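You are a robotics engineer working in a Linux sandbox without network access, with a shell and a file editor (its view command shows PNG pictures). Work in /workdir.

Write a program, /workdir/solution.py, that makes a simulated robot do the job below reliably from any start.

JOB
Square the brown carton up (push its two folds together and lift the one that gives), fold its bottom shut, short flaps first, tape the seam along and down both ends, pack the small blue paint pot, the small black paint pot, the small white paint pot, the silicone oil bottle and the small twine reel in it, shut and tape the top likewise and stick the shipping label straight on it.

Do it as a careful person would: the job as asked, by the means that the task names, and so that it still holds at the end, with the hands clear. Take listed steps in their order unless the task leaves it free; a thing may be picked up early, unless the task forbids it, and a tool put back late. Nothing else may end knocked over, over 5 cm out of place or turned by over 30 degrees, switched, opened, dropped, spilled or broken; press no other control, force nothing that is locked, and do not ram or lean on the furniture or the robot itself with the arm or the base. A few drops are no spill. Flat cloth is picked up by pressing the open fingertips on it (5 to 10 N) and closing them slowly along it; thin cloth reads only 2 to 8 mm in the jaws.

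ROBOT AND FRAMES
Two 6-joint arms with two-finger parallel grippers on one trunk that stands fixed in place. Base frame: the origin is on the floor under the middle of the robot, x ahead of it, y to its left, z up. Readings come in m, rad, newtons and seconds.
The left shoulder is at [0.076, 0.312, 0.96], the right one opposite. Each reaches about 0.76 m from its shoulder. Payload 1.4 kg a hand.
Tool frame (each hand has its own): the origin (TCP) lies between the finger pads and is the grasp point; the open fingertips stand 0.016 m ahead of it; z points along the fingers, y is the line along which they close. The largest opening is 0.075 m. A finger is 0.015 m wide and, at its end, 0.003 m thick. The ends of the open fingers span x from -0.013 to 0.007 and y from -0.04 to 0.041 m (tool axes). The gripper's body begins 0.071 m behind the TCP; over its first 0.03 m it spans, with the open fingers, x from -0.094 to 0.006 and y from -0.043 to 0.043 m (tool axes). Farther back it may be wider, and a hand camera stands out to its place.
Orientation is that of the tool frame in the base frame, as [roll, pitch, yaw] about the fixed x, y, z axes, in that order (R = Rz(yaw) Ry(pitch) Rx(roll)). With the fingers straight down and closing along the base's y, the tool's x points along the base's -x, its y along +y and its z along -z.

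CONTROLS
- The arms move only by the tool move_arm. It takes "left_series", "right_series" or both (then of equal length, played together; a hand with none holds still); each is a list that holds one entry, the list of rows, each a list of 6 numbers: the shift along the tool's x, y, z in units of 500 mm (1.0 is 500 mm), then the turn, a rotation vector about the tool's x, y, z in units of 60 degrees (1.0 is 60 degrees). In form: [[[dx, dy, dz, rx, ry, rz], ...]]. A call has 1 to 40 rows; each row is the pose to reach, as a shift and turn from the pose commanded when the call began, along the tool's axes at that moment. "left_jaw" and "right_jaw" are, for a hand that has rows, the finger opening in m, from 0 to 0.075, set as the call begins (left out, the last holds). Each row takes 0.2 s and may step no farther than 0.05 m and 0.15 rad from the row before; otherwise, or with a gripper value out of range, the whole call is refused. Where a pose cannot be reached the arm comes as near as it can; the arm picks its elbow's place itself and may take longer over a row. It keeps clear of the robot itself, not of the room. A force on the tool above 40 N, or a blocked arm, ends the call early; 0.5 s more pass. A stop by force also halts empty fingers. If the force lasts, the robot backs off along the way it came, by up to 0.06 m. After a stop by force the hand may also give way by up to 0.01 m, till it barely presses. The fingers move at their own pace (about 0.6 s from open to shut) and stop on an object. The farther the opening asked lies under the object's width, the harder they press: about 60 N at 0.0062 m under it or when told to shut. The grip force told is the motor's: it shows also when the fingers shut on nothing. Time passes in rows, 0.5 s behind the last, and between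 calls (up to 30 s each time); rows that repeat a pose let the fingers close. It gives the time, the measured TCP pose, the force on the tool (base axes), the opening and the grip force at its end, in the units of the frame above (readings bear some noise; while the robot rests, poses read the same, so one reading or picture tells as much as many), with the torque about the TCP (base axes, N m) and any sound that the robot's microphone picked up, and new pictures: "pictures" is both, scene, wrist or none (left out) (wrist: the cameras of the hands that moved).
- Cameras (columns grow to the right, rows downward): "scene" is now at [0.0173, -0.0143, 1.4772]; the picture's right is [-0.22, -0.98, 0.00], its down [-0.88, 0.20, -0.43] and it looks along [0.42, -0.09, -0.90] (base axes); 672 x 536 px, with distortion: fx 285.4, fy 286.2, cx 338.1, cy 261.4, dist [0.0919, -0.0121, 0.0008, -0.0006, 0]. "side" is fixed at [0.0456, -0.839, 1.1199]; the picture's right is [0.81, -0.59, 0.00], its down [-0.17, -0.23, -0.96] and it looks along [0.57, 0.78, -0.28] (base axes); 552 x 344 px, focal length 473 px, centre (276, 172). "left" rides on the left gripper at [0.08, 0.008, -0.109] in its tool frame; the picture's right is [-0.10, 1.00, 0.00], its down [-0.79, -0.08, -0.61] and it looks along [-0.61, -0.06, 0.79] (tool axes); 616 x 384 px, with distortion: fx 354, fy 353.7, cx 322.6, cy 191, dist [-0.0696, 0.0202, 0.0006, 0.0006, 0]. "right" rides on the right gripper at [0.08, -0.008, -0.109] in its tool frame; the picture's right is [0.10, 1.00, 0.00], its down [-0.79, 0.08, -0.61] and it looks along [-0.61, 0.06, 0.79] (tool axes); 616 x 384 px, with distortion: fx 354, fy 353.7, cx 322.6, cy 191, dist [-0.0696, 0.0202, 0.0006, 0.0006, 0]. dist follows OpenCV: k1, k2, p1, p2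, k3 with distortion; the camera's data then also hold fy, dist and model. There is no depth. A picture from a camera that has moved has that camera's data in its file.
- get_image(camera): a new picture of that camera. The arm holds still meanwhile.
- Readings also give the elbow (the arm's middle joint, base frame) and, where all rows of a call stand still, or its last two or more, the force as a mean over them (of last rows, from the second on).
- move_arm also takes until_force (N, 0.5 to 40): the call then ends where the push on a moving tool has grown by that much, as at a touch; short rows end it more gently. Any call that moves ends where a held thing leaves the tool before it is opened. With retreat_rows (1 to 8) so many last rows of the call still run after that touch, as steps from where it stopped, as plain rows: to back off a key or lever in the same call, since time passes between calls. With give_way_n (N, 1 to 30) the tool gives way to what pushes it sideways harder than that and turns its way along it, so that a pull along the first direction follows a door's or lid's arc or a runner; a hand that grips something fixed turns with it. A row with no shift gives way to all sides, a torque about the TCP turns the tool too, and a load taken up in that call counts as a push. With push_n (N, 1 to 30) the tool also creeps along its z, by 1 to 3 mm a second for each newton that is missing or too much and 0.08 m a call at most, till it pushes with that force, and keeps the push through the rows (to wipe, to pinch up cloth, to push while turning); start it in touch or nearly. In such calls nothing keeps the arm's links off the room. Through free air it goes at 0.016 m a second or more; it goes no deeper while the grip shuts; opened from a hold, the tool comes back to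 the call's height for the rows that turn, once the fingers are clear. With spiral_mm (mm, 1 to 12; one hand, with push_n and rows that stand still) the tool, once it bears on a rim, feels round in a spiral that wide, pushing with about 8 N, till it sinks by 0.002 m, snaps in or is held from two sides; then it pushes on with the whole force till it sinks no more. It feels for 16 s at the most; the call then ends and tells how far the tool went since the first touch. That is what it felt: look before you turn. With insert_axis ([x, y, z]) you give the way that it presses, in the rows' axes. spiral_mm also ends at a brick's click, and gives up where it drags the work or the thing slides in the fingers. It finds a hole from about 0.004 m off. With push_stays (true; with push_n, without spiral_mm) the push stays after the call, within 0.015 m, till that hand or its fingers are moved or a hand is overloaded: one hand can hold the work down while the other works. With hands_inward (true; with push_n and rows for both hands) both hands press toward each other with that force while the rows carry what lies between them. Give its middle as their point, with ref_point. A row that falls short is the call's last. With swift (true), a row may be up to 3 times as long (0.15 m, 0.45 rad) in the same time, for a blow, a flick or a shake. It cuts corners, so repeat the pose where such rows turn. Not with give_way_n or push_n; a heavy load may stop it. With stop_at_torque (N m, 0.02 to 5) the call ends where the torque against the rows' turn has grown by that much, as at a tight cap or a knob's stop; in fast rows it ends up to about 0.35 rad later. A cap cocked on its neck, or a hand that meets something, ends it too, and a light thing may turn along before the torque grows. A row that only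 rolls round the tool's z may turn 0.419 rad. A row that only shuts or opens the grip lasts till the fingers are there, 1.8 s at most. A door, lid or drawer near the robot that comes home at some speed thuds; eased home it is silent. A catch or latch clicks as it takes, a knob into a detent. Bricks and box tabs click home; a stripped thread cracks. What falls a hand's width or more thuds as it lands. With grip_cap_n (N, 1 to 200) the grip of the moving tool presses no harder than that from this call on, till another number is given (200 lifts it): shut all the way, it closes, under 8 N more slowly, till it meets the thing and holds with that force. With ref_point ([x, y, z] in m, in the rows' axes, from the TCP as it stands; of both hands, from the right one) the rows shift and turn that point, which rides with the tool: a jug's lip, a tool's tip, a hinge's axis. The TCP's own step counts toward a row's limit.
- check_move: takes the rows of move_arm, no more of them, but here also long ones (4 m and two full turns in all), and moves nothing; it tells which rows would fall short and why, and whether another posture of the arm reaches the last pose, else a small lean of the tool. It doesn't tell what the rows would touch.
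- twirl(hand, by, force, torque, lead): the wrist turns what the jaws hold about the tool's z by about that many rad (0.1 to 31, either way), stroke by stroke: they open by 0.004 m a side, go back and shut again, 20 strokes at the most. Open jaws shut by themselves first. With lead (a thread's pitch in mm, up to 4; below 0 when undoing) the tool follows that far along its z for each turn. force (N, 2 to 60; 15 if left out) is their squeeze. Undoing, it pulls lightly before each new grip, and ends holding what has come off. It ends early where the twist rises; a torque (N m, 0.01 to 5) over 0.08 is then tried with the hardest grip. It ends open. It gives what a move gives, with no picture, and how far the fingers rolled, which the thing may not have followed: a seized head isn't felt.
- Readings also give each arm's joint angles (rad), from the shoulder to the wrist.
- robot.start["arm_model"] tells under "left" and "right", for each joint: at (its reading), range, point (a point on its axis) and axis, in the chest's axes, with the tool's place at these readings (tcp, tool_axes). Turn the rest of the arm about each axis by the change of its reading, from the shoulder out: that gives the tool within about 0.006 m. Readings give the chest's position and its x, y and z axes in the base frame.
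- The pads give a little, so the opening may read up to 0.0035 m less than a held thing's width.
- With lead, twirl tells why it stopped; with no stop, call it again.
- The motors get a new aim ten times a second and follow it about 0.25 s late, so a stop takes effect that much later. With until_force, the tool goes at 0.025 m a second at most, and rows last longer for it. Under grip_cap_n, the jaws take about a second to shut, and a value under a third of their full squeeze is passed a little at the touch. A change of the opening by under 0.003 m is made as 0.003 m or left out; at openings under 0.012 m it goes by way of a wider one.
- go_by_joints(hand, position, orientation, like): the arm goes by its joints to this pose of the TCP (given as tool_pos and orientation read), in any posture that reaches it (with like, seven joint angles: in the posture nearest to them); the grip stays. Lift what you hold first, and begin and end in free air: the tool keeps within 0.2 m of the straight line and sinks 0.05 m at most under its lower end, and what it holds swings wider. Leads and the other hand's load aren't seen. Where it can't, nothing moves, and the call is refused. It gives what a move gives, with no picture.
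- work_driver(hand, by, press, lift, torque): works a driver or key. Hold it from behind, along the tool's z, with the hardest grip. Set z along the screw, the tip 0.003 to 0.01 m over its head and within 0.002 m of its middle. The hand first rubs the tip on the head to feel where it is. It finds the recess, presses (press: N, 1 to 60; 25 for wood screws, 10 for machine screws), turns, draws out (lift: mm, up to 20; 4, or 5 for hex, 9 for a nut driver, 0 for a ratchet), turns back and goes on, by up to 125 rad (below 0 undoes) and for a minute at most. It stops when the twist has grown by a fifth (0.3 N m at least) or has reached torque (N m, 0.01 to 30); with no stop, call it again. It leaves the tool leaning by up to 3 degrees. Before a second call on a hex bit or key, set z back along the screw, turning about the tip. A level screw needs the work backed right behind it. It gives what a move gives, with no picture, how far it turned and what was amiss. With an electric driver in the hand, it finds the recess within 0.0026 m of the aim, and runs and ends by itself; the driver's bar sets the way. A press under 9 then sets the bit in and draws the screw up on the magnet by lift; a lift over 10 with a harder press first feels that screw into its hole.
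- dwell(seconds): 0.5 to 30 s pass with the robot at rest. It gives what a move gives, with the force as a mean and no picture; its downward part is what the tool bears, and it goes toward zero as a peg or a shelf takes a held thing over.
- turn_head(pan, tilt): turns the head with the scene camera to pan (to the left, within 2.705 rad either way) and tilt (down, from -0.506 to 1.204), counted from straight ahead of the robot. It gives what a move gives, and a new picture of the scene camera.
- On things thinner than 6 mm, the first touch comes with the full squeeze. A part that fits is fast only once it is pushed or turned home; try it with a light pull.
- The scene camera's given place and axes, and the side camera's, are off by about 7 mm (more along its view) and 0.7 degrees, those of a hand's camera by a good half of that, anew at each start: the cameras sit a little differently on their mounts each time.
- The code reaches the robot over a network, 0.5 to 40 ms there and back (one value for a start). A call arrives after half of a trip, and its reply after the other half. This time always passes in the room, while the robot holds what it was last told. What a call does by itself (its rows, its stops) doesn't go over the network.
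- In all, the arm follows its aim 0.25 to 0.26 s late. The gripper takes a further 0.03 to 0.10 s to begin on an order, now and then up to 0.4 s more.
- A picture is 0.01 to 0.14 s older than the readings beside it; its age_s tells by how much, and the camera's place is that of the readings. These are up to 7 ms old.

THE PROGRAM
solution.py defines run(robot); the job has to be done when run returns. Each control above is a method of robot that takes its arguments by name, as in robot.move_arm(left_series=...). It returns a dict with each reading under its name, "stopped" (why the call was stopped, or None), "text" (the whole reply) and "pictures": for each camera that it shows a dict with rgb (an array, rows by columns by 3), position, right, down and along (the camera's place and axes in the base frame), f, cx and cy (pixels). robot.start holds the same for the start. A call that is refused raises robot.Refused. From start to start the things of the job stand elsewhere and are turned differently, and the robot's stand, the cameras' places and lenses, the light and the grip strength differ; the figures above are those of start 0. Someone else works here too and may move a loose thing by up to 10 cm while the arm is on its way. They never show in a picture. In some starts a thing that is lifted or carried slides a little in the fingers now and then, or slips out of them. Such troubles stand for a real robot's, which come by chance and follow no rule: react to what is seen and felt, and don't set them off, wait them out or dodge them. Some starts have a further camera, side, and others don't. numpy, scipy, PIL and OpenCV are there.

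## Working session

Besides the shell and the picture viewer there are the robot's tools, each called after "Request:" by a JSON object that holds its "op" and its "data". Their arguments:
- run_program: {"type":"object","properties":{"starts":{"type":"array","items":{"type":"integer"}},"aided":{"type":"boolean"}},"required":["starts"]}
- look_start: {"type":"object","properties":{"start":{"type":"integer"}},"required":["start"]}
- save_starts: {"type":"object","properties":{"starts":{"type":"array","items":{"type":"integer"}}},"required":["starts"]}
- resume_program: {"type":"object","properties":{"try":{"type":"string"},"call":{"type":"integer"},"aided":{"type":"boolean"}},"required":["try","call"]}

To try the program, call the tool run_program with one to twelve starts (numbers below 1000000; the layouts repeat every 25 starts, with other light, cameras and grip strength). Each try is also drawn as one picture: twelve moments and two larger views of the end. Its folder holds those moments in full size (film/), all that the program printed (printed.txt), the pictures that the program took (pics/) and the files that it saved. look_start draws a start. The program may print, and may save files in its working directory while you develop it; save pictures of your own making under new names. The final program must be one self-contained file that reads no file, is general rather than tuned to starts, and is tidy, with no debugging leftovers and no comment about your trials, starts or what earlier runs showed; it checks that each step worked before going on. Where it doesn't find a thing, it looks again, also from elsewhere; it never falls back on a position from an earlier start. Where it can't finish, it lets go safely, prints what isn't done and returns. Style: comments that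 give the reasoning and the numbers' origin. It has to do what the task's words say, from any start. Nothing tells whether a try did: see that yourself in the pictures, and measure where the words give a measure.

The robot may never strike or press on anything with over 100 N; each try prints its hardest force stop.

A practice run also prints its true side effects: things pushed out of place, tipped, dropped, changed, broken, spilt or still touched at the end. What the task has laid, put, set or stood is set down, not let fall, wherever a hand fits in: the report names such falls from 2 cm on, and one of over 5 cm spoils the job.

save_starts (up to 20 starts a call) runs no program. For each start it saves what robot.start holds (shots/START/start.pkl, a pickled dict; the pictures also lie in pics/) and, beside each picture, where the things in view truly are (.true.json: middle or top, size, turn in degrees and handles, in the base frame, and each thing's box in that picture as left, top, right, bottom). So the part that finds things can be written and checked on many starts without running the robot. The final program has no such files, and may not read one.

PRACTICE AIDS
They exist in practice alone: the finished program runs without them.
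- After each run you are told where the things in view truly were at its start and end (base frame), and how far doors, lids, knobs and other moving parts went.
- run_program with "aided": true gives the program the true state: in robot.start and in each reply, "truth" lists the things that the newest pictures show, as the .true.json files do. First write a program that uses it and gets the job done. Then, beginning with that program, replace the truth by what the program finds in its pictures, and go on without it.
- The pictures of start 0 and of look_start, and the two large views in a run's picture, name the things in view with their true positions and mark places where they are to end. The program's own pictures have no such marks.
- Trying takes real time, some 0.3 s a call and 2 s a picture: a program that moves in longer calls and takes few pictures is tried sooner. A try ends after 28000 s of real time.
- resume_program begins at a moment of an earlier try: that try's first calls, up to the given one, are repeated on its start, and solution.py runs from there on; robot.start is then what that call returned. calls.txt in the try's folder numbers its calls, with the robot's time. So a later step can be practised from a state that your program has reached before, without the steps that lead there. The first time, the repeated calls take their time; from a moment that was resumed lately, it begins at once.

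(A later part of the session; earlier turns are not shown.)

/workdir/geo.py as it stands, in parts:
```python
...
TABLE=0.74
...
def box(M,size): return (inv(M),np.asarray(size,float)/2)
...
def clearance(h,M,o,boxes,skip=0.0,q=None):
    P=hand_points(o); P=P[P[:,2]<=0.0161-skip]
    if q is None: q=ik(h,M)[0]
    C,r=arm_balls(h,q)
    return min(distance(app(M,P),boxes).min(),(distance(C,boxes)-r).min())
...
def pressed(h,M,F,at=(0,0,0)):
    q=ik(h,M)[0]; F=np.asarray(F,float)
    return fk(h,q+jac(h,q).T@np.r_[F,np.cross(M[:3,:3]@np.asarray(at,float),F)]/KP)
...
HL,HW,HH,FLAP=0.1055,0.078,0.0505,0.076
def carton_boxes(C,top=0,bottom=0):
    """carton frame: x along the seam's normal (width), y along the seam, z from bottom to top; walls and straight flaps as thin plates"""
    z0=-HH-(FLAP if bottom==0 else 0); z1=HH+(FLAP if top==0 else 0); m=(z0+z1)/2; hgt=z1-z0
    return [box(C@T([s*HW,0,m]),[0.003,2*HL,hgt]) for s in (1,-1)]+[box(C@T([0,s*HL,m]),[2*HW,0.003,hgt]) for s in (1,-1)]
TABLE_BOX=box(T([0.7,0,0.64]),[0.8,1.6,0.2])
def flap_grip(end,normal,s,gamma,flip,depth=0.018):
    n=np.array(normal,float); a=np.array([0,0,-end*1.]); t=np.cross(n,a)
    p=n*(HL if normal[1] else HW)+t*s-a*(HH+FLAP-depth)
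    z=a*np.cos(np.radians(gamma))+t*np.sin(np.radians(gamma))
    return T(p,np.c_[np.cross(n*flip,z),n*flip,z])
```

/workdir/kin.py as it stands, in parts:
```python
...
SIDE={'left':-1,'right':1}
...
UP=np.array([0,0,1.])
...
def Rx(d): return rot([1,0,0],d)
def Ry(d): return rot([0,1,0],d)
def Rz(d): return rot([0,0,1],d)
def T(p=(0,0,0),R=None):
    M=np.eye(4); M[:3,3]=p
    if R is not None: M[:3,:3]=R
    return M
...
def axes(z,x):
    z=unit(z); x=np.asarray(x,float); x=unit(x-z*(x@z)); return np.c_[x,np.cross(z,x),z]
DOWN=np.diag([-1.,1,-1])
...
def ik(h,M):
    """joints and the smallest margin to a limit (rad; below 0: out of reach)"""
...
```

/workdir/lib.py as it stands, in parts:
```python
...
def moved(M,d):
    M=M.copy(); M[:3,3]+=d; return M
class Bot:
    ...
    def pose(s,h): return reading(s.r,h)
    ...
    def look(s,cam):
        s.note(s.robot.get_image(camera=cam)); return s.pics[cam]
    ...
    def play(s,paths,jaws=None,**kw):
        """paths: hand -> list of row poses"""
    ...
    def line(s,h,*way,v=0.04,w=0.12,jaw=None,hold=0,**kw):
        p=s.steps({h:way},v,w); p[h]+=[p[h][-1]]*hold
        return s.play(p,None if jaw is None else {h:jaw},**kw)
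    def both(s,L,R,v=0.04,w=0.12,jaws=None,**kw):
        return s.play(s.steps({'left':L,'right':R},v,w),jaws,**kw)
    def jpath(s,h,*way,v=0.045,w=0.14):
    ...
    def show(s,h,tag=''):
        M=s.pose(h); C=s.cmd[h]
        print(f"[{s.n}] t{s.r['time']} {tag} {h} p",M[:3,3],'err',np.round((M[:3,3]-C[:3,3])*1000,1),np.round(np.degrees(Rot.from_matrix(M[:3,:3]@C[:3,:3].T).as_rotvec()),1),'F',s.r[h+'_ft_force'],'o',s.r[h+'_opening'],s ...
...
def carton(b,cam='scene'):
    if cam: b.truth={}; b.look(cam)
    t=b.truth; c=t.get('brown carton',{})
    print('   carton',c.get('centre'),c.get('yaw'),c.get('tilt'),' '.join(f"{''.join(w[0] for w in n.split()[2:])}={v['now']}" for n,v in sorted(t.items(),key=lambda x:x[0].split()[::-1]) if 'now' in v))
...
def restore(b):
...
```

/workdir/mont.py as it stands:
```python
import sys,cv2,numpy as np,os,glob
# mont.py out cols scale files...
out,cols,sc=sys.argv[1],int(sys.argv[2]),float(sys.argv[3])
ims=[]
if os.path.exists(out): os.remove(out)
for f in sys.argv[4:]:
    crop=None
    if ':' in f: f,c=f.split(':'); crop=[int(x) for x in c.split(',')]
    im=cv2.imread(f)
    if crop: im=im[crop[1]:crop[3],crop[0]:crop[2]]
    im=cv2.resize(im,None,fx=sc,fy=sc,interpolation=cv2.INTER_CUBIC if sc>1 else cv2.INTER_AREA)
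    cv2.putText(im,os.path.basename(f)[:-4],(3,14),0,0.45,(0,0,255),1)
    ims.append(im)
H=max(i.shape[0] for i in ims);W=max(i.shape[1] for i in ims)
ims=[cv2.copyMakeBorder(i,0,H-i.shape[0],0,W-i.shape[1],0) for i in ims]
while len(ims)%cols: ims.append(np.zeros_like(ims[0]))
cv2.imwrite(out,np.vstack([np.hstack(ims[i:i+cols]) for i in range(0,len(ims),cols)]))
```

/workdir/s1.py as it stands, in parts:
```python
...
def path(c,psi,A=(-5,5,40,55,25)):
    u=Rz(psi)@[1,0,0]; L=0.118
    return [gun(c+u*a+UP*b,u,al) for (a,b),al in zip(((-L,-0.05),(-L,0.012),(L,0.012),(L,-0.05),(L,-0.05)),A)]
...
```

View /workdir/runs/009_start15/film.png

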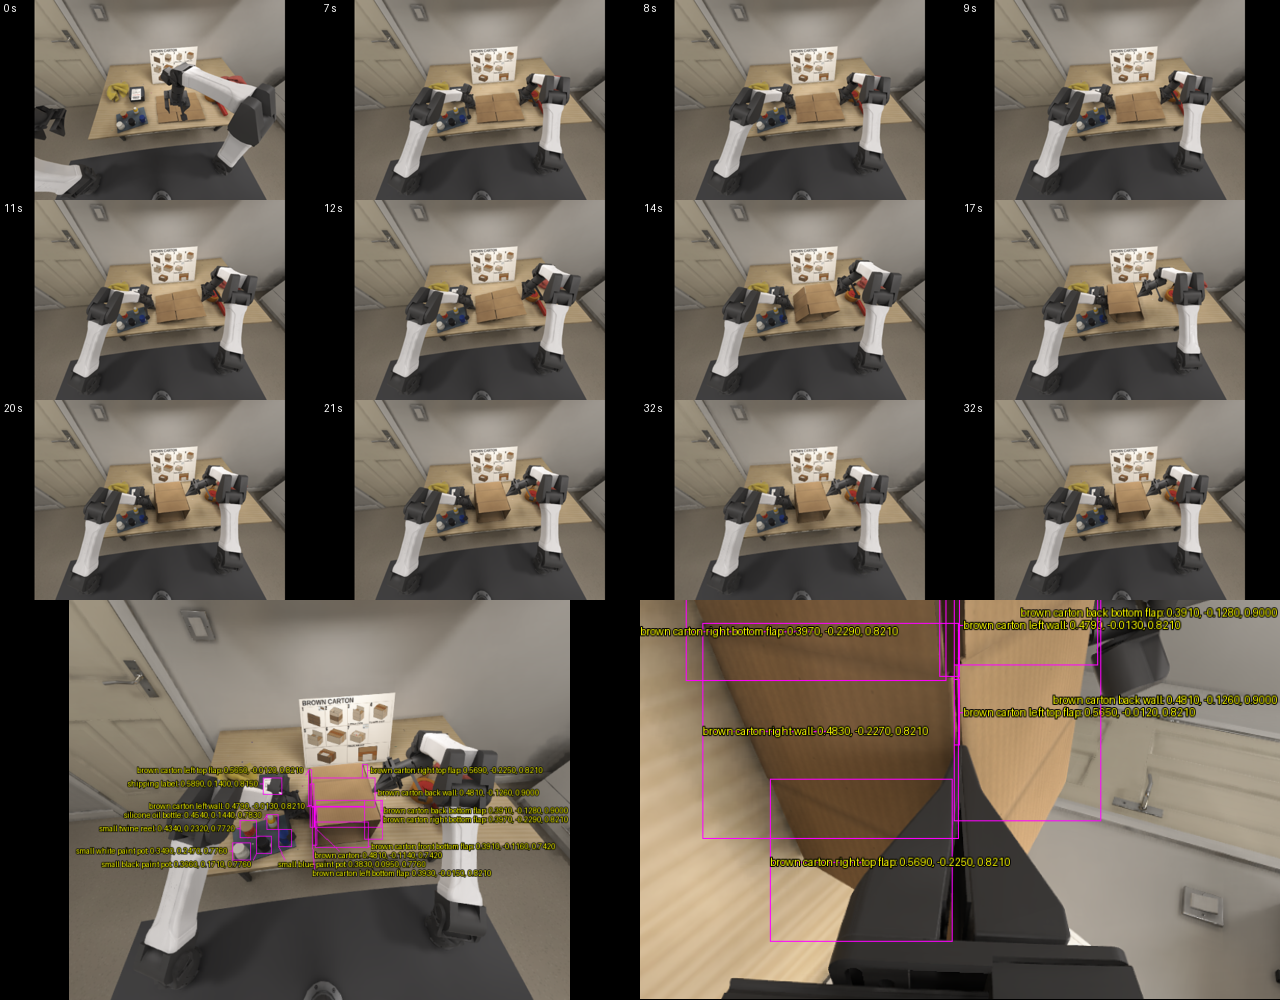

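```bash
cd /workdir; cat > s3.py <<'E'
from geo import *
import itertools
def lying(x,y,yaw,near):  # near: end toward the robot
    return T([x,y,TABLE+HW+0.002],Rz(yaw)@Ry(-90*near))
def standing(x,y,yaw,up): return T([x,y,TABLE+HH+FLAP],Rz(yaw)@(np.eye(3) if up>0 else Ry(180)))
def score(h,C,g):
    M=C@g; q,m=ik(h,M)
    if m<0: return m
    c=clearance(h,M,0.03,carton_boxes(C)+[TABLE_BOX],q=q)
    return m if c>0.004 else -5
if __name__=='__main__':
 for h in ('right','left'):
    res=[]
    for end,n,gamma,flip in itertools.product((-1,),((1,0,0),(-1,0,0),(0,1,0),(0,-1,0)),range(-90,91,10),(1,-1)):
      half=HW if n[1] else HL
      for s in (-(half-0.025),-0.02,0.02,half-0.025):
        g=flap_grip(end,n,s,gamma,flip)
        a=score(h,lying(0.481,-0.114,1,-1),g)
        if a<0: continue
        e=[(score(h,standing(0.42,-0.18,yw,-1),g),yw) for yw in range(-180,180,15)]
        ok=[yw for m,yw in e if m>0.08]
        res.append((min(a,max(e)[0]),n,round(s,3),gamma,flip,'start',round(a,2),ok))
    res.sort(key=lambda r:-r[0]); print(h)
    for r in res[:16]: print('  ',round(r[0],2),*r[1:])
E
python3 s3.py
```

```text
right
   0.37 (0, 1, 0) 0.053 20 1 start 0.61 [-105, 90, 105, 120]
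   0.36 (0, 1, 0) 0.02 30 1 start 0.74 [-105, -90, 105, 120, 135]
   0.34 (0, 1, 0) 0.02 20 1 start 0.61 [-105, 90, 105, 120, 135]
   0.27 (0, 1, 0) -0.02 10 1 start 0.41 [-105, 90, 105, 120, 135]
   0.26 (0, 1, 0) 0.02 10 1 start 0.26 [75, 90, 105, 120]
   0.16 (0, 1, 0) 0.053 10 1 start 0.16 [60, 75, 90, 105, 120]
   0.16 (0, -1, 0) -0.02 -30 -1 start 0.16 [-90, -75, 135]
left
   0.15 (0, 1, 0) 0.02 30 1 start 0.69 [60]
   0.11 (0, 1, 0) 0.02 20 1 start 0.55 [60]
   0.09 (0, -1, 0) -0.02 -30 -1 start 0.09 [-165]
   0.09 (0, -1, 0) -0.02 -20 -1 start 0.26 [-165]
   0.08 (-1, 0, 0) -0.02 -50 1 start 0.08 [45, 60, 75, 90]
   0.06 (0, -1, 0) -0.02 -40 1 start 0.06 [-180, -165, 165]
   0.06 (-1, 0, 0) -0.02 -40 1 start 0.14 []
   0.06 (0, -1, 0) 0.02 -40 1 start 0.06 [-180, -165, 135, 150, 165]
   0.02 (0, 1, 0) 0.053 20 1 start 0.55 []
   0.02 (-1, 0, 0) 0.02 -40 1 start 0.02 [45, 60, 75, 90]
   0.01 (0, -1, 0) -0.053 -20 -1 start 0.25 []
   0.0 (0, -1, 0) 0.02 -30 1 start 0.0 [-180, 165]
   0.0 (0, -1, 0) 0.053 -30 1 start 0.0 [-180, 135, 150, 165]
   -0.02 (-1, 0, 0) 0.02 -30 1 start 0.09 []
   -0.06 (0, 1, 0) -0.02 10 1 start 0.44 []
   -0.08 (0, -1, 0) 0.02 -10 -1 start 0.29 []
```

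```bash
cd /workdir; cat > s4.py <<'E'
from geo import *
import itertools
def tumble(x,y,yaw,a,lift=0.02):
    """a=90 lying with bottom toward robot, 180 bottom up"""
    R=Rz(yaw)@Ry(a); P=np.array([[sx*HW,0,sz*(HH+FLAP)] for sx in (1,-1) for sz in (1,-1)])@R.T
    return T([x,y,TABLE-P[:,2].min()+lift],R)
def squeeze(h,th,ph,roll,px=0,pz=0):
    s=-SIDE[h]   # +1: left
    z=np.array([0,-s,0])*np.cos(np.radians(th))+np.sin(np.radians(th))*np.array([np.sin(np.radians(ph)),0,np.cos(np.radians(ph))])
    R=axes(z,[0,-s,0.0])@Rz(roll)
    return T([px,s*(HL+0.002),pz],R)@T([0,0,-0.016])
def check(h,g,x,y,yaw,angles):
    s=-SIDE[h]; obs=[TABLE_BOX,box(T([0.5,y+s*(0.105+0.11+0.2),0.74]),[0.6,0.4,0.17 if s>0 else 0.13])]
    mm=9;cc=9
    for a in angles:
        C=tumble(x,y,yaw,a,0 if a%90==0 else 0.02); M=C@g; q,m=ik(h,M); mm=min(mm,m)
        if m<0: return m,0
        cc=min(cc,clearance(h,M,0.0,obs,q=q),clearance(h,M,0.0,carton_boxes(C),skip=0.03,q=q)+0.01)
    return mm,cc
if __name__=='__main__':
  for x,y,yaw in ((0.40,-0.15,0),(0.48,-0.25,0),(0.48,-0.25,-15),(0.42,-0.2,15)):
   for h in ('left','right'):
    res=[]
    for th,ph,roll in itertools.product((20,30,40,50),range(-180,180,15),range(0,360,30)):
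        m,c=check(h,squeeze(h,th,ph,roll),x,y,yaw,(90,180,120,150))
        if m>0 and c>0.005: res.append((min(m,c*10),th,ph,roll,round(m,2),round(c,3)))
    res.sort(key=lambda r:-r[0]); print(h,x,y,yaw,len(res),[r[1:] for r in res[:6]])
E
time python3 s4.py | sed 's/np.float64//g'
```

```text
left 0.4 -0.15 0 5 [(50, 30, 60, (0.36), (0.015)), (40, 30, 210, (0.16), (0.011)), (40, 45, 210, (0.28), (0.01)), (50, 30, 210, (0.33), (0.009)), (50, 15, 60, (0.07), (0.006))]
right 0.4 -0.15 0 3 [(50, 15, 300, (0.13), (0.015)), (50, 15, 330, (0.13), (0.009)), (40, 15, 300, (0.11), (0.007))]
left 0.48 -0.25 0 0 []
right 0.48 -0.25 0 0 []
left 0.48 -0.25 -15 0 []
right 0.48 -0.25 -15 2 [(50, 15, 330, (0.05), (0.014)), (40, 15, 330, (0.01), (0.006))]
left 0.42 -0.2 15 16 [(50, 15, 90, (0.33), (0.024)), (50, 30, 90, (0.68), (0.024)), (50, 15, 60, (0.25), (0.023)), (40, 30, 90, (0.49), (0.017)), (50, 30, 60, (0.39), (0.015)), (40, 15, 90, (0.18), (0.014))]
right 0.42 -0.2 15 0 []
real	0m4.439s
user	0m4.562s
sys	0m0.040s
```

```bash
cd /workdir; cat > s5.py <<'E'
from s4 import *
def sq(h,p,yaw,down,fwd,roll):
    s=-SIDE[h]
    R=Rz(yaw)@aim(-s*(90-fwd),90-down,roll)
    return T(np.array(p)+Rz(yaw)@[0,s*(HL+0.002),0],R)@T([0.003,0,-0.016])
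if __name__=='__main__':
  for p in ((0.45,-0.114),(0.40,-0.2),(0.48,-0.25)):
   for h in ('left','right'):
    for down,fwd in ((35,0),(35,20),(25,30),(15,35),(45,10),(10,45)):
        print(p,h,down,fwd,[ [r for r in range(-180,180,15) if min(ik(h,sq(h,[*p,z],0,down,fwd,r))[1] for z in (0.82,0.93))>0.1]])
E
python3 s5.py | sed 's/, / /g'
```

```text
(0.45 -0.114) left 35 0 [[-165 -150 -135 -120 -105 -90 -75 -60 -45 -30 -15 0 15 30 45 60]]
(0.45 -0.114) left 35 20 [[-135 -120 -105 -90 -75 -60 -45 -30 -15 0 15 30 45 60 75]]
(0.45 -0.114) left 25 30 [[-120 -105 -90 -75 -60 -45 -30 -15 0 15 30 45 60 75 90]]
(0.45 -0.114) left 15 35 [[-120 -105 -90 -75 -60 -45 -30 -15 0 15 30 45 60 75 90]]
(0.45 -0.114) left 45 10 [[-150 -135 -120 -105 -90 -75 -60 -45 -30 -15 0 15 30 45 60]]
(0.45 -0.114) left 10 45 [[-30 -15 0]]
(0.45 -0.114) right 35 0 [[-180 -165 -150 -135 0 15 30 45 60 75 90 105 120 135 150 165]]
(0.45 -0.114) right 35 20 [[-180 -30 -15 0 15 30 45 60 75 90 105 120 135 150 165]]
(0.45 -0.114) right 25 30 [[-60 -45 -30 -15 0 15 30 45 60 75 90 105 120 135 150 165]]
(0.45 -0.114) right 15 35 [[-75 -60 -45 -30 -15 0 15 30 45 60 75 90 105 120 135]]
(0.45 -0.114) right 45 10 [[-180 -165 -30 -15 0 15 30 45 60 75 90 105 120 135 150 165]]
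(0.45 -0.114) right 10 45 [[15 30 45 60 75]]
(0.4 -0.2) left 35 0 [[-150 -135 -120 -105 -90 -75 -60 -45 -30 -15 0 15 30 45 60 75]]
(0.4 -0.2) left 35 20 [[-120 -105 -90 -75 -60 -45 -30 -15 0 15 30 45 60 75 90]]
(0.4 -0.2) left 25 30 [[-120 -105 -90 -75 -60 -45 -30 -15 0 15 30 45 60 75 90 105]]
(0.4 -0.2) left 15 35 [[-105 -90 -75 -60 -45 -30 -15 0 15 30 45 60 75 90 105]]
(0.4 -0.2) left 45 10 [[-135 -120 -105 -90 -75 -60 -45 -30 -15 0 15 30 45 60 75]]
(0.4 -0.2) left 10 45 [[-45 -30 -15 0 15 30 45 60]]
(0.4 -0.2) right 35 0 [[]]
(0.4 -0.2) right 35 20 [[-180 -165 -150 -15 0 15 30 45 60 75 90 105 120 135 150 165]]
(0.4 -0.2) right 25 30 [[-180 -165 -150 -15 0 15 30 45 60 75 90 105 120 135 150 165]]
(0.4 -0.2) right 15 35 [[-180 -165 -30 -15 0 15 30 45 60 75 90 105 120 135 150 165]]
(0.4 -0.2) right 45 10 [[-180 -165 -150 -135 0 15 30 45 60 75 90 105 120 135 150 165]]
(0.4 -0.2) right 10 45 [[-60 -45 -30 -15 0 15 30 45 60 75 90 105 120 135 150]]
(0.48 -0.25) left 35 0 [[-150 -135 -120 -105 -90 -30 -15 0 15 30 45 60 75]]
(0.48 -0.25) left 35 20 [[-120 -105 -90 -75 -60 -45 -30 -15 0 15 30 45 60 75 90]]
(0.48 -0.25) left 25 30 [[-120 -105 -90 -75 -60 -45 -30 -15 0 15 30 45 60 75 90 105]]
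(0.48 -0.25) left 15 35 [[-105 -90 -75 -60 -45 -30 -15 0 15 30 45 60 75 90 105]]
(0.48 -0.25) left 45 10 [[-135 -120 -105 -90 0 15 30 45 60 75]]
(0.48 -0.25) left 10 45 [[-105 -90 -75 -60 -45 -30 -15 0 15 30 45 60 75 90 105]]
(0.48 -0.25) right 35 0 [[]]
(0.48 -0.25) right 35 20 [[-180 -165 -150 0 15 30 45 60 75 90 105 120 135 150 165]]
(0.48 -0.25) right 25 30 [[-180 -165 -15 0 15 30 45 60 75 90 105 120 135 150 165]]
(0.48 -0.25) right 15 35 [[-180 -165 -30 -15 0 15 30 45 60 75 90 105 120 135 150 165]]
(0.48 -0.25) right 45 10 [[-135]]
(0.48 -0.25) right 10 45 [[-75 -60 -45 -30 -15 0 15 30 45 60 75 90 105 120 135 150]]
```

```bash
cd /workdir; cat > solution.py <<'E'
import sys; sys.path.insert(0,'/workdir')
from lib import *
from s5 import *
def run(robot):
    sys.stdout=open('out.txt','w',buffering=1)
    b=Bot(robot); restore(b)
    def S(h,p,out,roll,F=0,yaw=0):
        s=-SIDE[h]; n=Rz(yaw)@[0,s,0]
        return pressed(h,moved(sq(h,p,yaw,28,25,roll),n*out),-n*F+UP*0.5*(F>0),[-0.003,0,0.016])
    def go(p,out,a,F=0,yaw=0,v=0.02,**k):
        b.both([S('left',p,out,-a,F,yaw)],[S('right',p,out,30+a,F,yaw)],v=v,**k); b.show('left'); b.show('right'); carton(b)
    b.both([moved(b.pose('left'),[0,0.02,0.12])],[moved(b.pose('right'),[0,-0.05,-0.0])]); carton(b)
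    p=np.array([0.481-0.03,-0.114,0.822])
    b.play({'left':b.jpath('left',S('left',p+[0,0,0.06],0.03,0)),'right':b.jpath('right',S('right',p+[0,0,0.06],0.03,30))},{'left':0,'right':0})
    go(p,0.02,0); go(p,0,0,5); b.look('side')
    go(p+[0,0,0.04],0,0,5); b.look('side')
    go(p+[-0.02,-0.03,0.08],0,0,5); b.look('side')
    go(p+[-0.02,-0.06,0.13],0,45,5); b.look('side')
    go(p+[-0.02,-0.06,0.13],0,90,5); b.look('side')
    go(p+[-0.02,-0.06,0.07],0,90,5); b.look('side')
    go(p+[-0.02,-0.06,0.07],0.03,90,0); b.look('side')
E
```

```text
(no output)
```

Request:
{"op": "resume_program", "data": {"try": "runs/009_start15", "call": 33, "aided": true}}

```text
start 15: the program ran to its end; ended at 47 s after 26 calls; force stops 2, the hardest at 48 N; side effects: none; picture: runs/013_start15/film.png
truly, at the start (base frame, m): brown carton middle [0.475, -0.122, 0.742], turned -90.0 degrees; small blue paint pot middle [0.383, 0.095, 0.776], turned 95.0 degrees; brown carton inside top [0.43, -0.122, 0.821], turned -90.0 degrees; small black paint pot middle [0.366, 0.171, 0.776], turned 103.0 degrees; small white paint pot middle [0.349, 0.247, 0.776], turned 111.0 degrees; silicone oil bottle middle [0.454, 0.144, 0.783], turned 103.0 degrees; small twine reel middle [0.434, 0.232, 0.772], turned -77.0 degrees; shipping label middle [0.589, 0.14, 0.815], turned -90.0 degrees; brown carton left bottom flap middle [0.389, -0.094, 0.748], turned to 0.0 degrees (shut 90.0, open 0.0); brown carton front bottom flap middle [0.385, -0.122, 0.742], turned to 0.0 degrees (shut 90.0, open 0.0); brown carton left wall middle [0.475, -0.094, 0.748], turned to 2.0 degrees (shut 90.0, open 0.0); brown carton back bottom flap middle [0.385, -0.277, 0.751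], turned to 0.0 degrees (shut 90.0, open 0.0); brown carton right bottom flap middle [0.389, -0.305, 0.744], turned to -0.0 degrees (shut 90.0, open 0.0); brown carton back wall middle [0.475, -0.277, 0.751], turned to 178.0 degrees (shut 90.0, open 0.0); brown carton right wall middle [0.475, -0.305, 0.744], turned to 2.0 degrees (shut 90.0, open 0.0); brown carton left top flap middle [0.561, -0.094, 0.748], turned to 0.0 degrees (shut 90.0, open 0.0)
truly, at the end (base frame, m): brown carton middle [0.478, -0.086, 0.742], turned -92.0 degrees; small blue paint pot middle [0.383, 0.095, 0.776], turned 94.0 degrees; brown carton inside top [0.433, -0.085, 0.821], turned -92.0 degrees; small black paint pot middle [0.379, 0.203, 0.776], turned 121.0 degrees; small white paint pot middle [0.349, 0.247, 0.776], turned 110.0 degrees; silicone oil bottle middle [0.454, 0.144, 0.783], turned 102.0 degrees; small twine reel middle [0.434, 0.232, 0.772], turned -78.0 degrees; shipping label middle [0.589, 0.14, 0.815], turned -90.0 degrees; brown carton left bottom flap middle [0.393, -0.046, 0.783], turned to -0.0 degrees (shut 90.0, open 0.0); brown carton left wall middle [0.479, -0.048, 0.783], turned to 28.8 degrees (shut 90.0, open 0.0); brown carton back bottom flap middle [0.384, -0.22, 0.82], turned to -0.3 degrees (shut 90.0, open 0.0); brown carton back wall middle [0.474, -0.222, 0.82], turned to 151.2 degrees (shut 90.0, open 0.0); brown carton right bottom flap middle [0.386, -0.258, 0.779], turned to 0.2 degrees (shut 90.0, open 0.0); brown carton right wall middle [0.472, -0.26, 0.779], turned to 28.8 degrees (shut 90.0, open 0.0); brown carton front bottom flap middle [0.388, -0.084, 0.742], turned to 0.3 degrees (shut 90.0, open 0.0); brown carton left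 top flap middle [0.565, -0.051, 0.783], turned to -0.0 degrees (shut 90.0, open 0.0)
truly, parts that move: brown carton left bottom flap turns from 90 (shut) to 0 (open) degrees: 0 at the start, 0 to 0 on the way, -0 at the end; brown carton front bottom flap turns from 90 (shut) to 0 (open) degrees: 0 at the start, 0 to 0.3 on the way, 0.3 at the end; brown carton left wall turns from 90 (shut) to 0 (open) degrees: 2 at the start, 2 to 109.6 on the way, 28.8 at the end; brown carton back bottom flap turns from 90 (shut) to 0 (open) degrees: 0 at the start, -0.4 to 0 on the way, -0.3 at the end; brown carton right bottom flap turns from 90 (shut) to 0 (open) degrees: -0 at the start, -0 to 0.2 on the way, 0.2 at the end; brown carton back wall turns from 90 (shut) to 0 (open) degrees: 178 at the start, 70.4 to 178 on the way, 151.2 at the end; brown carton right wall turns from 90 (shut) to 0 (open) degrees: 2 at the start, 2 to 109.6 on the way, 28.8 at the end; brown carton left top flap turns from 90 (shut) to 0 (open) degrees: 0 at the start, 0 to 0 on the way, -0 at the end
```

```bash
cd /workdir; R=$(ls -d runs/* | tail -1); cat $R/out.txt; python3 mont.py v/m.png 3 0.8 $R/pics/*side.png
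```

```text
restored from /workdir/runs/009_start15/log.pkl
  SHORT right hand out of reach, approached as far as the arm can row 1 (row 1: joint 4 at its end (1 is at the shoulder); short by 0.008 m and 0.0 rad)
   carton [0.48, -0.114, 0.742] -89.0 0 bbf=0.0 lbf=-0.0 rbf=-0.0 ltf=-0.0 rtf=-0.0 bw=96.3 lw=83.7 rw=83.7
  STOP stopped in row 4 (left hand): the force on the tool passed its limit at 48 N (the readings are from after the stop); the commanded pose is now the measured one
[3] t36.6  left p [0.46  0.026 0.777] err [0. 0. 0.] [0. 0. 0.] F [0.3, 1.0, 5.3] o 0.0 37.8 
[3] t36.6  right p [ 0.495 -0.274  0.905] err [0. 0. 0.] [0. 0. 0.] F [1.4, -0.6, 0.1] o 0.0 38.5 
   carton [0.48, -0.105, 0.742] -88.0 0 bbf=0.0 lbf=-0.0 rbf=-0.0 btf=0.0 rtf=-0.0 bw=130.7 lw=49.3 rw=49.3
[4] t38.3  left p [ 0.438 -0.014  0.841] err [-2.7 -0.6 -3.3] [-0.4 -1.1 -1. ] F [0.4, 0.2, -0.9] o 0.0 38.7 
[4] t38.3  right p [ 0.435 -0.22   0.842] err [ 0.2 -2.3  7.4] [-0.2 -0.6 -0.3] F [0.9, -1.2, 1.1] o 0.0 38.3 
   carton [0.478, -0.087, 0.742] -91.0 0 bbf=-0.4 fbf=0.3 lbf=-0.0 rbf=0.2 btf=0.0 bw=150.7 lw=29.3 rw=29.3
[5] t39.5  left p [ 0.432 -0.012  0.876] err [-7.2  0.8 -7.7] [-0.  -0.4 -1.2] F [-0.9, 1.1, -0.9] o 0.0 38.5 
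[5] t39.5  right p [ 0.429 -0.216  0.87 ] err [-6.7  1.  -5.4] [ 0.   1.5 -0.1] F [-0.1, -0.1, -1.9] o 0.0 37.9 
   carton [0.478, -0.086, 0.742] -92.0 0 bbf=-0.3 fbf=0.3 lbf=-0.0 rbf=0.2 btf=0.0 bw=151.2 lw=28.8 rw=28.8
[6] t40.6  left p [ 0.409 -0.042  0.918] err [-10.2   0.5  -7.2] [ 0.1 -0.8 -2.2] F [-0.1, 0.7, -0.2] o 0.0 38.6 
[6] t40.6  right p [ 0.411 -0.244  0.907] err [-4.6  3.1 -7.8] [-0.6  2.5 -0.4] F [0.0, 0.2, -1.4] o 0.0 37.9 
   carton [0.478, -0.086, 0.742] -92.0 0 bbf=-0.3 fbf=0.3 lbf=-0.0 rbf=0.2 btf=0.0 bw=151.2 lw=28.8 rw=28.8
[7] t42.5  left p [ 0.404 -0.071  0.972] err [-12.2  -0.2  -2.6] [-0.4 -1.5 -2.1] F [-1.1, 0.3, -0.7] o 0.0 38.5 
[7] t42.5  right p [ 0.413 -0.276  0.967] err [-3.9  2.4 -0.4] [-1.2  0.4  0.1] F [-1.0, 2.1, -0.1] o 0.0 38.2 
   carton [0.478, -0.086, 0.742] -92.0 0 bbf=-0.3 fbf=0.3 lbf=-0.0 rbf=0.2 btf=0.0 bw=151.2 lw=28.8 rw=28.8
[8] t44.6  left p [ 0.404 -0.071  0.982] err [-11.   -2.4   7.7] [-0.6 -2.4 -1.9] F [0.5, 0.4, 0.9] o 0.0 38.5 
[8] t44.6  right p [ 0.417 -0.277  0.972] err [-2.   3.1  4. ] [-0.6  0.1  0.1] F [-0.5, -0.1, 0.0] o 0.0 38.6 
   carton [0.478, -0.086, 0.742] -92.0 0 bbf=-0.3 fbf=0.3 lbf=-0.0 rbf=0.2 btf=0.0 bw=151.2 lw=28.8 rw=28.8
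[9] t45.9  left p [ 0.407 -0.074  0.923] err [-8.5 -4.3  7.6] [-0.6 -2.3 -1.9] F [0.6, 0.3, 0.8] o 0.0 38.2 
[9] t45.9  right p [ 0.416 -0.278  0.913] err [-2.6  2.3  5.9] [-0.7  0.1  0. ] F [-0.2, -0.1, 0.5] o 0.0 38.0 
   carton [0.478, -0.086, 0.742] -92.0 0 bbf=-0.3 fbf=0.3 lbf=-0.0 rbf=0.2 btf=0.0 bw=151.2 lw=28.8 rw=28.8
[10] t47.2  left p [ 0.417 -0.03   0.897] err [-5.7 -4.6 -2.3] [-0.6 -1.5 -1.6] F [1.5, -0.4, -1.8] o 0.0 37.9 
[10] t47.2  right p [ 0.419 -0.319  0.904] err [-4.2  3.8  3.4] [-0.2  1.  -0.5] F [-1.4, 1.3, 0.6] o 0.0 38.0 
   carton [0.478, -0.086, 0.742] -92.0 0 bbf=-0.3 fbf=0.3 lbf=-0.0 rbf=0.2 ltf=-0.0 bw=151.2 lw=28.8 rw=28.8
```

View /workdir/v/m.png

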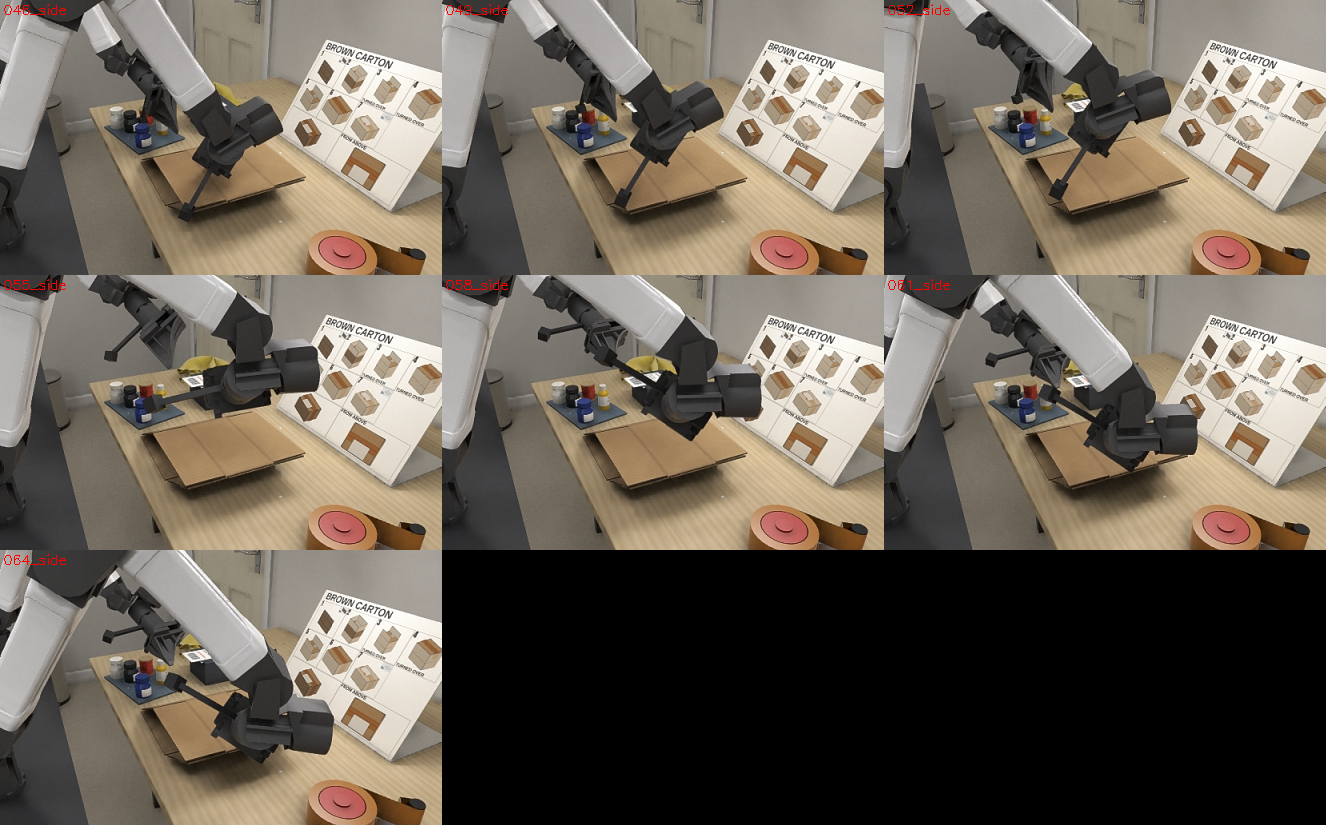

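```bash
cd /workdir; cat > solution.py <<'E'
import sys; sys.path.insert(0,'/workdir')
from lib import *
from s5 import *
def run(robot):
    sys.stdout=open('out.txt','w',buffering=1)
    b=Bot(robot); restore(b)
    def tip(p,R): return T(p,R)@T([0.003,0,-0.016])
    def P(a,R=0.125,out=0,tilt=55):
        c,s=np.cos(np.radians(a)),np.sin(np.radians(a))
        return tip([0.478,-0.221-R*c-(0.003+out)*s,0.742+R*s-(0.003+out)*c],aim(75,tilt,0))
    def back(a0):
        for a in (a0,a0-20,a0-40,a0-60,a0-80):
            if a<25: break
            b.line('right',P(a),v=0.02); b.show('right',str(a)); carton(b)
    for a in (85,75,60,45,35):
        b.line('right',P(a),v=0.02); b.show('right',str(a)); carton(b)
    robot.dwell(seconds=5); carton(b)
    b.line('right',*[P(a,tilt=55) for a in (50,70,90,110)],v=0.02);b.show('right'); carton(b)
    b.line('right',P(125,tilt=45),v=0.02);b.show('right'); carton(b)
    b.line('right',P(140,tilt=35),v=0.02);b.show('right'); carton(b); b.look('side')
    b.line('right',P(125,tilt=45),v=0.02);b.show('right'); carton(b)
    back(110)
E
```

```text
(no output)
```

Request:
{"op": "resume_program", "data": {"try": "runs/009_start15", "call": 33, "aided": true}}

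```text
start 15: the program ran to its end; ended at 55 s after 31 calls; force stops 0; side effects: pk carton left is still touched; picture: runs/014_start15/film.png
truly, at the start (base frame, m): brown carton middle [0.475, -0.122, 0.742], turned -90.0 degrees; small blue paint pot middle [0.383, 0.095, 0.776], turned 95.0 degrees; brown carton inside top [0.43, -0.122, 0.821], turned -90.0 degrees; small black paint pot middle [0.366, 0.171, 0.776], turned 103.0 degrees; small white paint pot middle [0.349, 0.247, 0.776], turned 111.0 degrees; silicone oil bottle middle [0.454, 0.144, 0.783], turned 103.0 degrees; small twine reel middle [0.434, 0.232, 0.772], turned -77.0 degrees; shipping label middle [0.589, 0.14, 0.815], turned -90.0 degrees; brown carton left bottom flap middle [0.389, -0.094, 0.748], turned to 0.0 degrees (shut 90.0, open 0.0); brown carton front bottom flap middle [0.385, -0.122, 0.742], turned to 0.0 degrees (shut 90.0, open 0.0); brown carton left wall middle [0.475, -0.094, 0.748], turned to 2.0 degrees (shut 90.0, open 0.0); brown carton back bottom flap middle [0.385, -0.277, 0.751], turned to 0.0 degrees (shut 90.0, open 0.0); brown carton right bottom flap middle [0.389, -0.305, 0.744], turned to -0.0 degrees (shut 90.0, open 0.0); brown carton back wall middle [0.475, -0.277, 0.751], turned to 178.0 degrees (shut 90.0, open 0.0); brown carton right wall middle [0.475, -0.305, 0.744], turned to 2.0 degrees (shut 90.0, open 0.0); brown carton left top flap middle [0.561, -0.094, 0.748], turned to 0.0 degrees (shut 90.0, open 0.0)
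truly, at the end (base frame, m): brown carton middle [0.464, -0.117, 0.742], turned -86.0 degrees; small blue paint pot middle [0.383, 0.095, 0.776], turned 95.0 degrees; small black paint pot middle [0.366, 0.171, 0.776], turned 103.0 degrees; small white paint pot middle [0.349, 0.247, 0.776], turned 111.0 degrees; silicone oil bottle middle [0.454, 0.144, 0.783], turned 103.0 degrees; small twine reel middle [0.434, 0.232, 0.772], turned -77.0 degrees; shipping label middle [0.589, 0.14, 0.815], turned -90.0 degrees; brown carton left wall middle [0.459, -0.056, 0.807], turned to 53.8 degrees (shut 90.0, open 0.0); brown carton right wall middle [0.474, -0.269, 0.805], turned to 53.8 degrees (shut 90.0, open 0.0); brown carton left top flap middle [0.545, -0.05, 0.807], turned to 0.9 degrees (shut 90.0, open 0.0); brown carton right bottom flap middle [0.388, -0.274, 0.805], turned to -0.0 degrees (shut 90.0, open 0.0); brown carton left bottom flap middle [0.373, -0.062, 0.807], turned to 0.0 degrees (shut 90.0, open 0.0); brown carton right top flap middle [0.56, -0.262, 0.805], turned to -0.0 degrees (shut 90.0, open 0.0); brown carton front top flap middle [0.554, -0.11, 0.742], turned to 0.8 degrees (shut 90.0, open 0.0); brown carton front bottom flap middle [0.374, -0.123, 0.742], turned to 0.6 degrees (shut 90.0, open 0.0); brown carton back wall middle [0.47, -0.208, 0.871], turned to 126.2 degrees (shut 90.0, open 0.0)
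truly, parts that move: brown carton left bottom flap turns from 90 (shut) to 0 (open) degrees: 0 at the start, 0 to 0 on the way, 0 at the end; brown carton front bottom flap turns from 90 (shut) to 0 (open) degrees: 0 at the start, 0 to 0.7 on the way, 0.6 at the end; brown carton left wall turns from 90 (shut) to 0 (open) degrees: 2 at the start, 2 to 119.4 on the way, 53.8 at the end; brown carton back bottom flap turns from 90 (shut) to 0 (open) degrees: 0 at the start, 0 to 0.1 on the way, 0.1 at the end; brown carton right bottom flap turns from 90 (shut) to 0 (open) degrees: -0 at the start, -0 to -0 on the way, -0 at the end; brown carton back wall turns from 90 (shut) to 0 (open) degrees: 178 at the start, 60.6 to 178 on the way, 126.2 at the end; brown carton right wall turns from 90 (shut) to 0 (open) degrees: 2 at the start, 2 to 119.4 on the way, 53.8 at the end; brown carton left top flap turns from 90 (shut) to 0 (open) degrees: 0 at the start, 0 to 1.2 on the way, 0.9 at the end
```

```bash
cd /workdir; R=$(ls -d runs/* | tail -1); cat $R/out.txt
```

```text
restored from /workdir/runs/009_start15/log.pkl
[1] t35.0 85 right p [ 0.502 -0.245  0.916] err [28.3  3.7 43.3] [  5.4 -10.5   1.5] F [0.9, -2.5, 12.3] o 0.0 38.0 
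   carton [0.481, -0.114, 0.742] -89.0 0 fbf=0.3 lbf=-0.0 rbf=-0.0 btf=0.0 ltf=-0.0 rtf=-0.0 bw=94.5 lw=85.5 rw=85.5
[2] t36.0 75 right p [ 0.505 -0.274  0.911] err [31.2 -3.3 41.9] [  3.5 -11.8   0.7] F [-3.0, -3.3, 15.0] o 0.0 38.6 
   carton [0.481, -0.114, 0.742] -89.0 0 fbf=0.3 lbf=-0.0 rbf=-0.0 btf=0.0 ltf=-0.0 rtf=-0.0 bw=105.5 lw=74.5 rw=74.5
[3] t36.9 60 right p [ 0.507 -0.328  0.881] err [ 32.7 -27.7  25.4] [ -2.8 -10.5  -1.1] F [0.8, -4.4, 7.8] o 0.0 38.3 
   carton [0.481, -0.113, 0.742] -89.0 0 lbf=-0.0 rbf=-0.0 btf=0.0 ltf=-0.0 rtf=-0.0 bw=130.9 lw=49.1 rw=49.1
[4] t37.8 45 right p [ 0.503 -0.36   0.842] err [ 29.1 -34.6   7.3] [-6.4 -8.8 -0.9] F [0.5, -4.9, 4.7] o 0.0 38.6 
   carton [0.48, -0.113, 0.742] -90.0 0 lbf=-0.0 rbf=-0.0 btf=0.0 ltf=-0.0 rtf=-0.0 bw=150.2 lw=29.8 rw=29.8
[5] t38.8 35 right p [ 0.496 -0.372  0.819] err [ 21.6 -33.1   1.4] [-6.5 -6.5 -0.7] F [1.2, -4.9, 2.8] o 0.0 38.4 
   carton [0.478, -0.113, 0.742] -92.0 0 lbf=-0.0 rbf=-0.0 btf=0.0 ltf=-0.0 rtf=-0.0 bw=159.8 lw=20.2 rw=20.2
   carton [0.478, -0.113, 0.742] -92.0 0 lbf=0.0 rbf=-0.0 btf=0.0 ltf=0.0 rtf=-0.0 bw=159.8 lw=20.2 rw=20.2
[6] t47.0  right p [ 0.48  -0.214  0.861] err [  6.1 -18.2  -6.1] [-2.8 -1.9 -0.8] F [0.2, -3.2, 2.3] o 0.0 38.6 
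   carton [0.47, -0.108, 0.769] -86.0 14 fbf=0.7 lbf=0.0 rbf=-0.0 btf=0.0 ltf=0.0 rtf=-0.0 bw=89.3 lw=90.7 rw=90.7
[7] t47.9  right p [ 0.493 -0.214  0.847] err [ 18.6 -49.3  -8.1] [-6.3 -3.4 -4.8] F [0.0, -12.2, 3.4] o 0.0 38.4 
   carton [0.477, -0.115, 0.771] -82.0 13 fbf=0.7 lbf=0.0 rbf=-0.0 ltf=1.2 rtf=-0.0 bw=82.8 lw=97.2 rw=97.2
[8] t48.9  right p [ 0.493 -0.196  0.825] err [ 17.6 -57.3 -11.1] [-9.9 -4.2 -4.9] F [0.1, -8.8, 2.2] o 0.0 38.4 
   carton [0.479, -0.116, 0.747] -83.0 3 fbf=0.6 lbf=0.0 rbf=-0.0 btf=-0.9 ltf=0.9 rtf=-0.0 bw=60.6 lw=119.4 rw=119.4
[9] t49.9  right p [ 0.483 -0.199  0.834] err [  8.5 -34.6 -21.4] [-7.9 -1.  -2.8] F [2.6, -6.3, 1.0] o 0.0 38.3 
   carton [0.472, -0.1, 0.743] -85.0 1 lbf=0.0 rbf=-0.0 ftf=0.8 ltf=0.9 rtf=-0.0 bw=74.7 lw=105.3 rw=105.3
[10] t50.8 110 right p [ 0.474 -0.204  0.847] err [ -0.4  -8.7 -19.9] [-2.9  0.6  0. ] F [1.0, -0.8, -0.8] o 0.0 38.7 
   carton [0.471, -0.1, 0.743] -86.0 1 lbf=0.0 rbf=-0.0 ftf=0.8 ltf=0.9 rtf=-0.0 bw=76.6 lw=103.4 rw=103.4
[11] t52.0 90 right p [ 0.47  -0.245  0.86 ] err [ -3.9  -7.2 -13.4] [-2.4  0.2  0.4] F [-2.3, 0.6, 0.3] o 0.0 38.3 
   carton [0.469, -0.101, 0.742] -87.0 0 lbf=0.0 rbf=-0.0 ftf=0.8 ltf=0.9 rtf=-0.0 bw=98.1 lw=81.9 rw=81.9
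[12] t53.1 70 right p [ 0.472 -0.287  0.854] err [ -2.6  -5.7 -11.3] [-2.4  0.2  0.5] F [-0.9, 0.0, 1.1] o 0.0 38.6 
   carton [0.467, -0.109, 0.742] -87.0 0 bbf=0.1 lbf=0.0 rbf=-0.0 ftf=0.8 ltf=0.9 rtf=-0.0 bw=111.3 lw=68.7 rw=68.7
[13] t54.2 50 right p [ 0.47  -0.324  0.833] err [ -4.4  -5.8 -10. ] [-2.3  0.4  0.7] F [-1.4, 0.8, 0.3] o 0.0 38.6 
   carton [0.464, -0.117, 0.742] -86.0 0 bbf=0.1 lbf=0.0 rbf=-0.0 ftf=0.8 ltf=0.9 rtf=-0.0 bw=123.6 lw=56.4 rw=56.4
[14] t55.3 30 right p [ 0.471 -0.351  0.801] err [-2.7 -5.8 -7.8] [-1.9  0.1  0.7] F [-1.4, 1.0, 0.7] o 0.0 38.4 
   carton [0.464, -0.117, 0.742] -86.0 0 fbf=0.6 lbf=0.0 rbf=-0.0 ftf=0.8 ltf=0.9 rtf=-0.0 bw=126.2 lw=53.8 rw=53.8
```

```bash
cd /workdir; cat > solution.py <<'E'
import sys; sys.path.insert(0,'/workdir')
from lib import *
from geo import *
def run(robot):
    sys.stdout=open('out.txt','w',buffering=1)
    b=Bot(robot)
    K=T([0.475,-0.122,0.74],Rz(0))
    def tip(p,R): return K@T(p,R)@T([0.003,0,-0.016])
    RL=lambda t:Rx(-t)@Ry(-18)@DOWN
    RR=lambda t:Rx(t)@Ry(-10)@DOWN
    b.play({'left':b.jpath('left',tip([0,0.118,0.12],RL(20))),'right':b.jpath('right',tip([0,-0.272,0.12],RR(15)))},{'left':0,'right':0})
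    b.both([tip([0,0.118,0.0],RL(20))],[tip([0,-0.272,-0.002],RR(20))],v=0.02);b.show('left');b.show('right')
    at=[0,0,0.016]
    def wall(a,R,sh):
        c,s=np.cos(np.radians(a)),np.sin(np.radians(a))
        return [0,-0.105-R*c-0.005*s-sh,R*s-0.005*c+0.002]
    for F,a in ((8,0),(14,0),(17,2),(17,5),(17,9)):
        r=b.both([pressed('left',tip([0,0.10,0.003],RL(25)),[0,-F,-3],at)],[pressed('right',tip(wall(a,0.15,0),RR(25)),[0,F,0 if a else -2],at)],v=0.01,w=0.05);b.show('left');b.show('right');carton(b)
        if b.pose('right')[1,3]>K[1,3]-0.245: break
    for a,R,sh,t in ((45,0.145,0.02,30),(70,0.14,0.06,35),(90,0.13,0.1,35),(105,0.12,0.12,35)):
        r=b.both([pressed('left',tip([0,0.11-sh,0.003],RL(25+a/6)),[0,-1,-1],at)],[tip(wall(a,R,sh),RR(t))],v=0.015,w=0.05);b.show('left');b.show('right');carton(b)
    b.look('side')
    b.line('left',tip([0,0.03,0.04],RL(35)),tip([0,0.06,0.17],RL(25)),v=0.02);carton(b)
    for a,R,t in ((115,0.11,30),(130,0.10,25),(145,0.095,20),(130,0.10,25),(110,0.11,30),(90,0.12,35),(70,0.12,35),(50,0.12,35)):
        b.line('right',tip(wall(a,R,0.12),RR(t)),v=0.015);b.show('right',str(a));carton(b)
        if a==145: b.look('side')
    b.look('side')
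E
```

```text
(no output)
```

Request:
{"op": "run_program", "data": {"starts": [15], "aided": true}}

```text
start 15: the program ran to its end; ended at 28 s after 41 calls; force stops 2, the hardest at 40 N; side effects: none; picture: runs/015_start15/film.png
truly, at the start (base frame, m): brown carton middle [0.475, -0.122, 0.742], turned -90.0 degrees; small blue paint pot middle [0.383, 0.095, 0.776], turned 95.0 degrees; brown carton inside top [0.43, -0.122, 0.821], turned -90.0 degrees; small black paint pot middle [0.366, 0.171, 0.776], turned 103.0 degrees; small white paint pot middle [0.349, 0.247, 0.776], turned 111.0 degrees; silicone oil bottle middle [0.454, 0.144, 0.783], turned 103.0 degrees; small twine reel middle [0.434, 0.232, 0.772], turned -77.0 degrees; shipping label middle [0.589, 0.14, 0.815], turned -90.0 degrees; brown carton left bottom flap middle [0.389, -0.094, 0.748], turned to 0.0 degrees (shut 90.0, open 0.0); brown carton front bottom flap middle [0.385, -0.122, 0.742], turned to 0.0 degrees (shut 90.0, open 0.0); brown carton left wall middle [0.475, -0.094, 0.748], turned to 2.0 degrees (shut 90.0, open 0.0); brown carton back bottom flap middle [0.385, -0.277, 0.751], turned to 0.0 degrees (shut 90.0, open 0.0); brown carton right bottom flap middle [0.389, -0.305, 0.744], turned to -0.0 degrees (shut 90.0, open 0.0); brown carton back wall middle [0.475, -0.277, 0.751], turned to 178.0 degrees (shut 90.0, open 0.0); brown carton right wall middle [0.475, -0.305, 0.744], turned to 2.0 degrees (shut 90.0, open 0.0); brown carton left top flap middle [0.561, -0.094, 0.748], turned to 0.0 degrees (shut 90.0, open 0.0)
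truly, at the end (base frame, m): brown carton middle [0.478, -0.176, 0.742], turned -89.0 degrees; small blue paint pot middle [0.383, 0.095, 0.776], turned 95.0 degrees; brown carton inside top [0.433, -0.177, 0.821], turned -89.0 degrees; small black paint pot middle [0.366, 0.171, 0.776], turned 103.0 degrees; small white paint pot middle [0.349, 0.247, 0.776], turned 111.0 degrees; silicone oil bottle middle [0.454, 0.144, 0.783], turned 103.0 degrees; small twine reel middle [0.434, 0.232, 0.772], turned -77.0 degrees; shipping label middle [0.589, 0.14, 0.815], turned -90.0 degrees; red tape gun middle [0.506, -0.51, 0.769], turned 0.0 degrees; brown carton right wall middle [0.482, -0.359, 0.744], turned to 2.0 degrees (shut 90.0, open 0.0); brown carton back wall middle [0.481, -0.331, 0.751], turned to 178.0 degrees (shut 90.0, open 0.0); brown carton right bottom flap middle [0.396, -0.36, 0.744], turned to 0.0 degrees (shut 90.0, open 0.0); brown carton back bottom flap middle [0.391, -0.333, 0.751], turned to 0.3 degrees (shut 90.0, open 0.0); brown carton right top flap middle [0.568, -0.356, 0.744], turned to -0.0 degrees (shut 90.0, open 0.0); brown carton back top flap middle [0.571, -0.329, 0.751], turned to 0.3 degrees (shut 90.0, open 0.0); brown carton left wall middle [0.477, -0.148, 0.748], turned to 2.0 degrees (shut 90.0, open 0.0)
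truly, parts that move: brown carton left bottom flap turns from 90 (shut) to 0 (open) degrees: 0 at the start, 0 to 0.1 on the way, 0.1 at the end; brown carton front bottom flap turns from 90 (shut) to 0 (open) degrees: 0 at the start, 0 to 0 on the way, 0 at the end; brown carton left wall turns from 90 (shut) to 0 (open) degrees: 2 at the start, 2 to 2 on the way, 2 at the end; brown carton back bottom flap turns from 90 (shut) to 0 (open) degrees: 0 at the start, 0 to 0.3 on the way, 0.3 at the end; brown carton right bottom flap turns from 90 (shut) to 0 (open) degrees: -0 at the start, -0 to -0 on the way, 0 at the end; brown carton back wall turns from 90 (shut) to 0 (open) degrees: 178 at the start, 178 to 178 on the way, 178 at the end; brown carton right wall turns from 90 (shut) to 0 (open) degrees: 2 at the start, 2 to 2 on the way, 2 at the end; brown carton left top flap turns from 90 (shut) to 0 (open) degrees: 0 at the start, 0 to 0.1 on the way, 0.1 at the end
```

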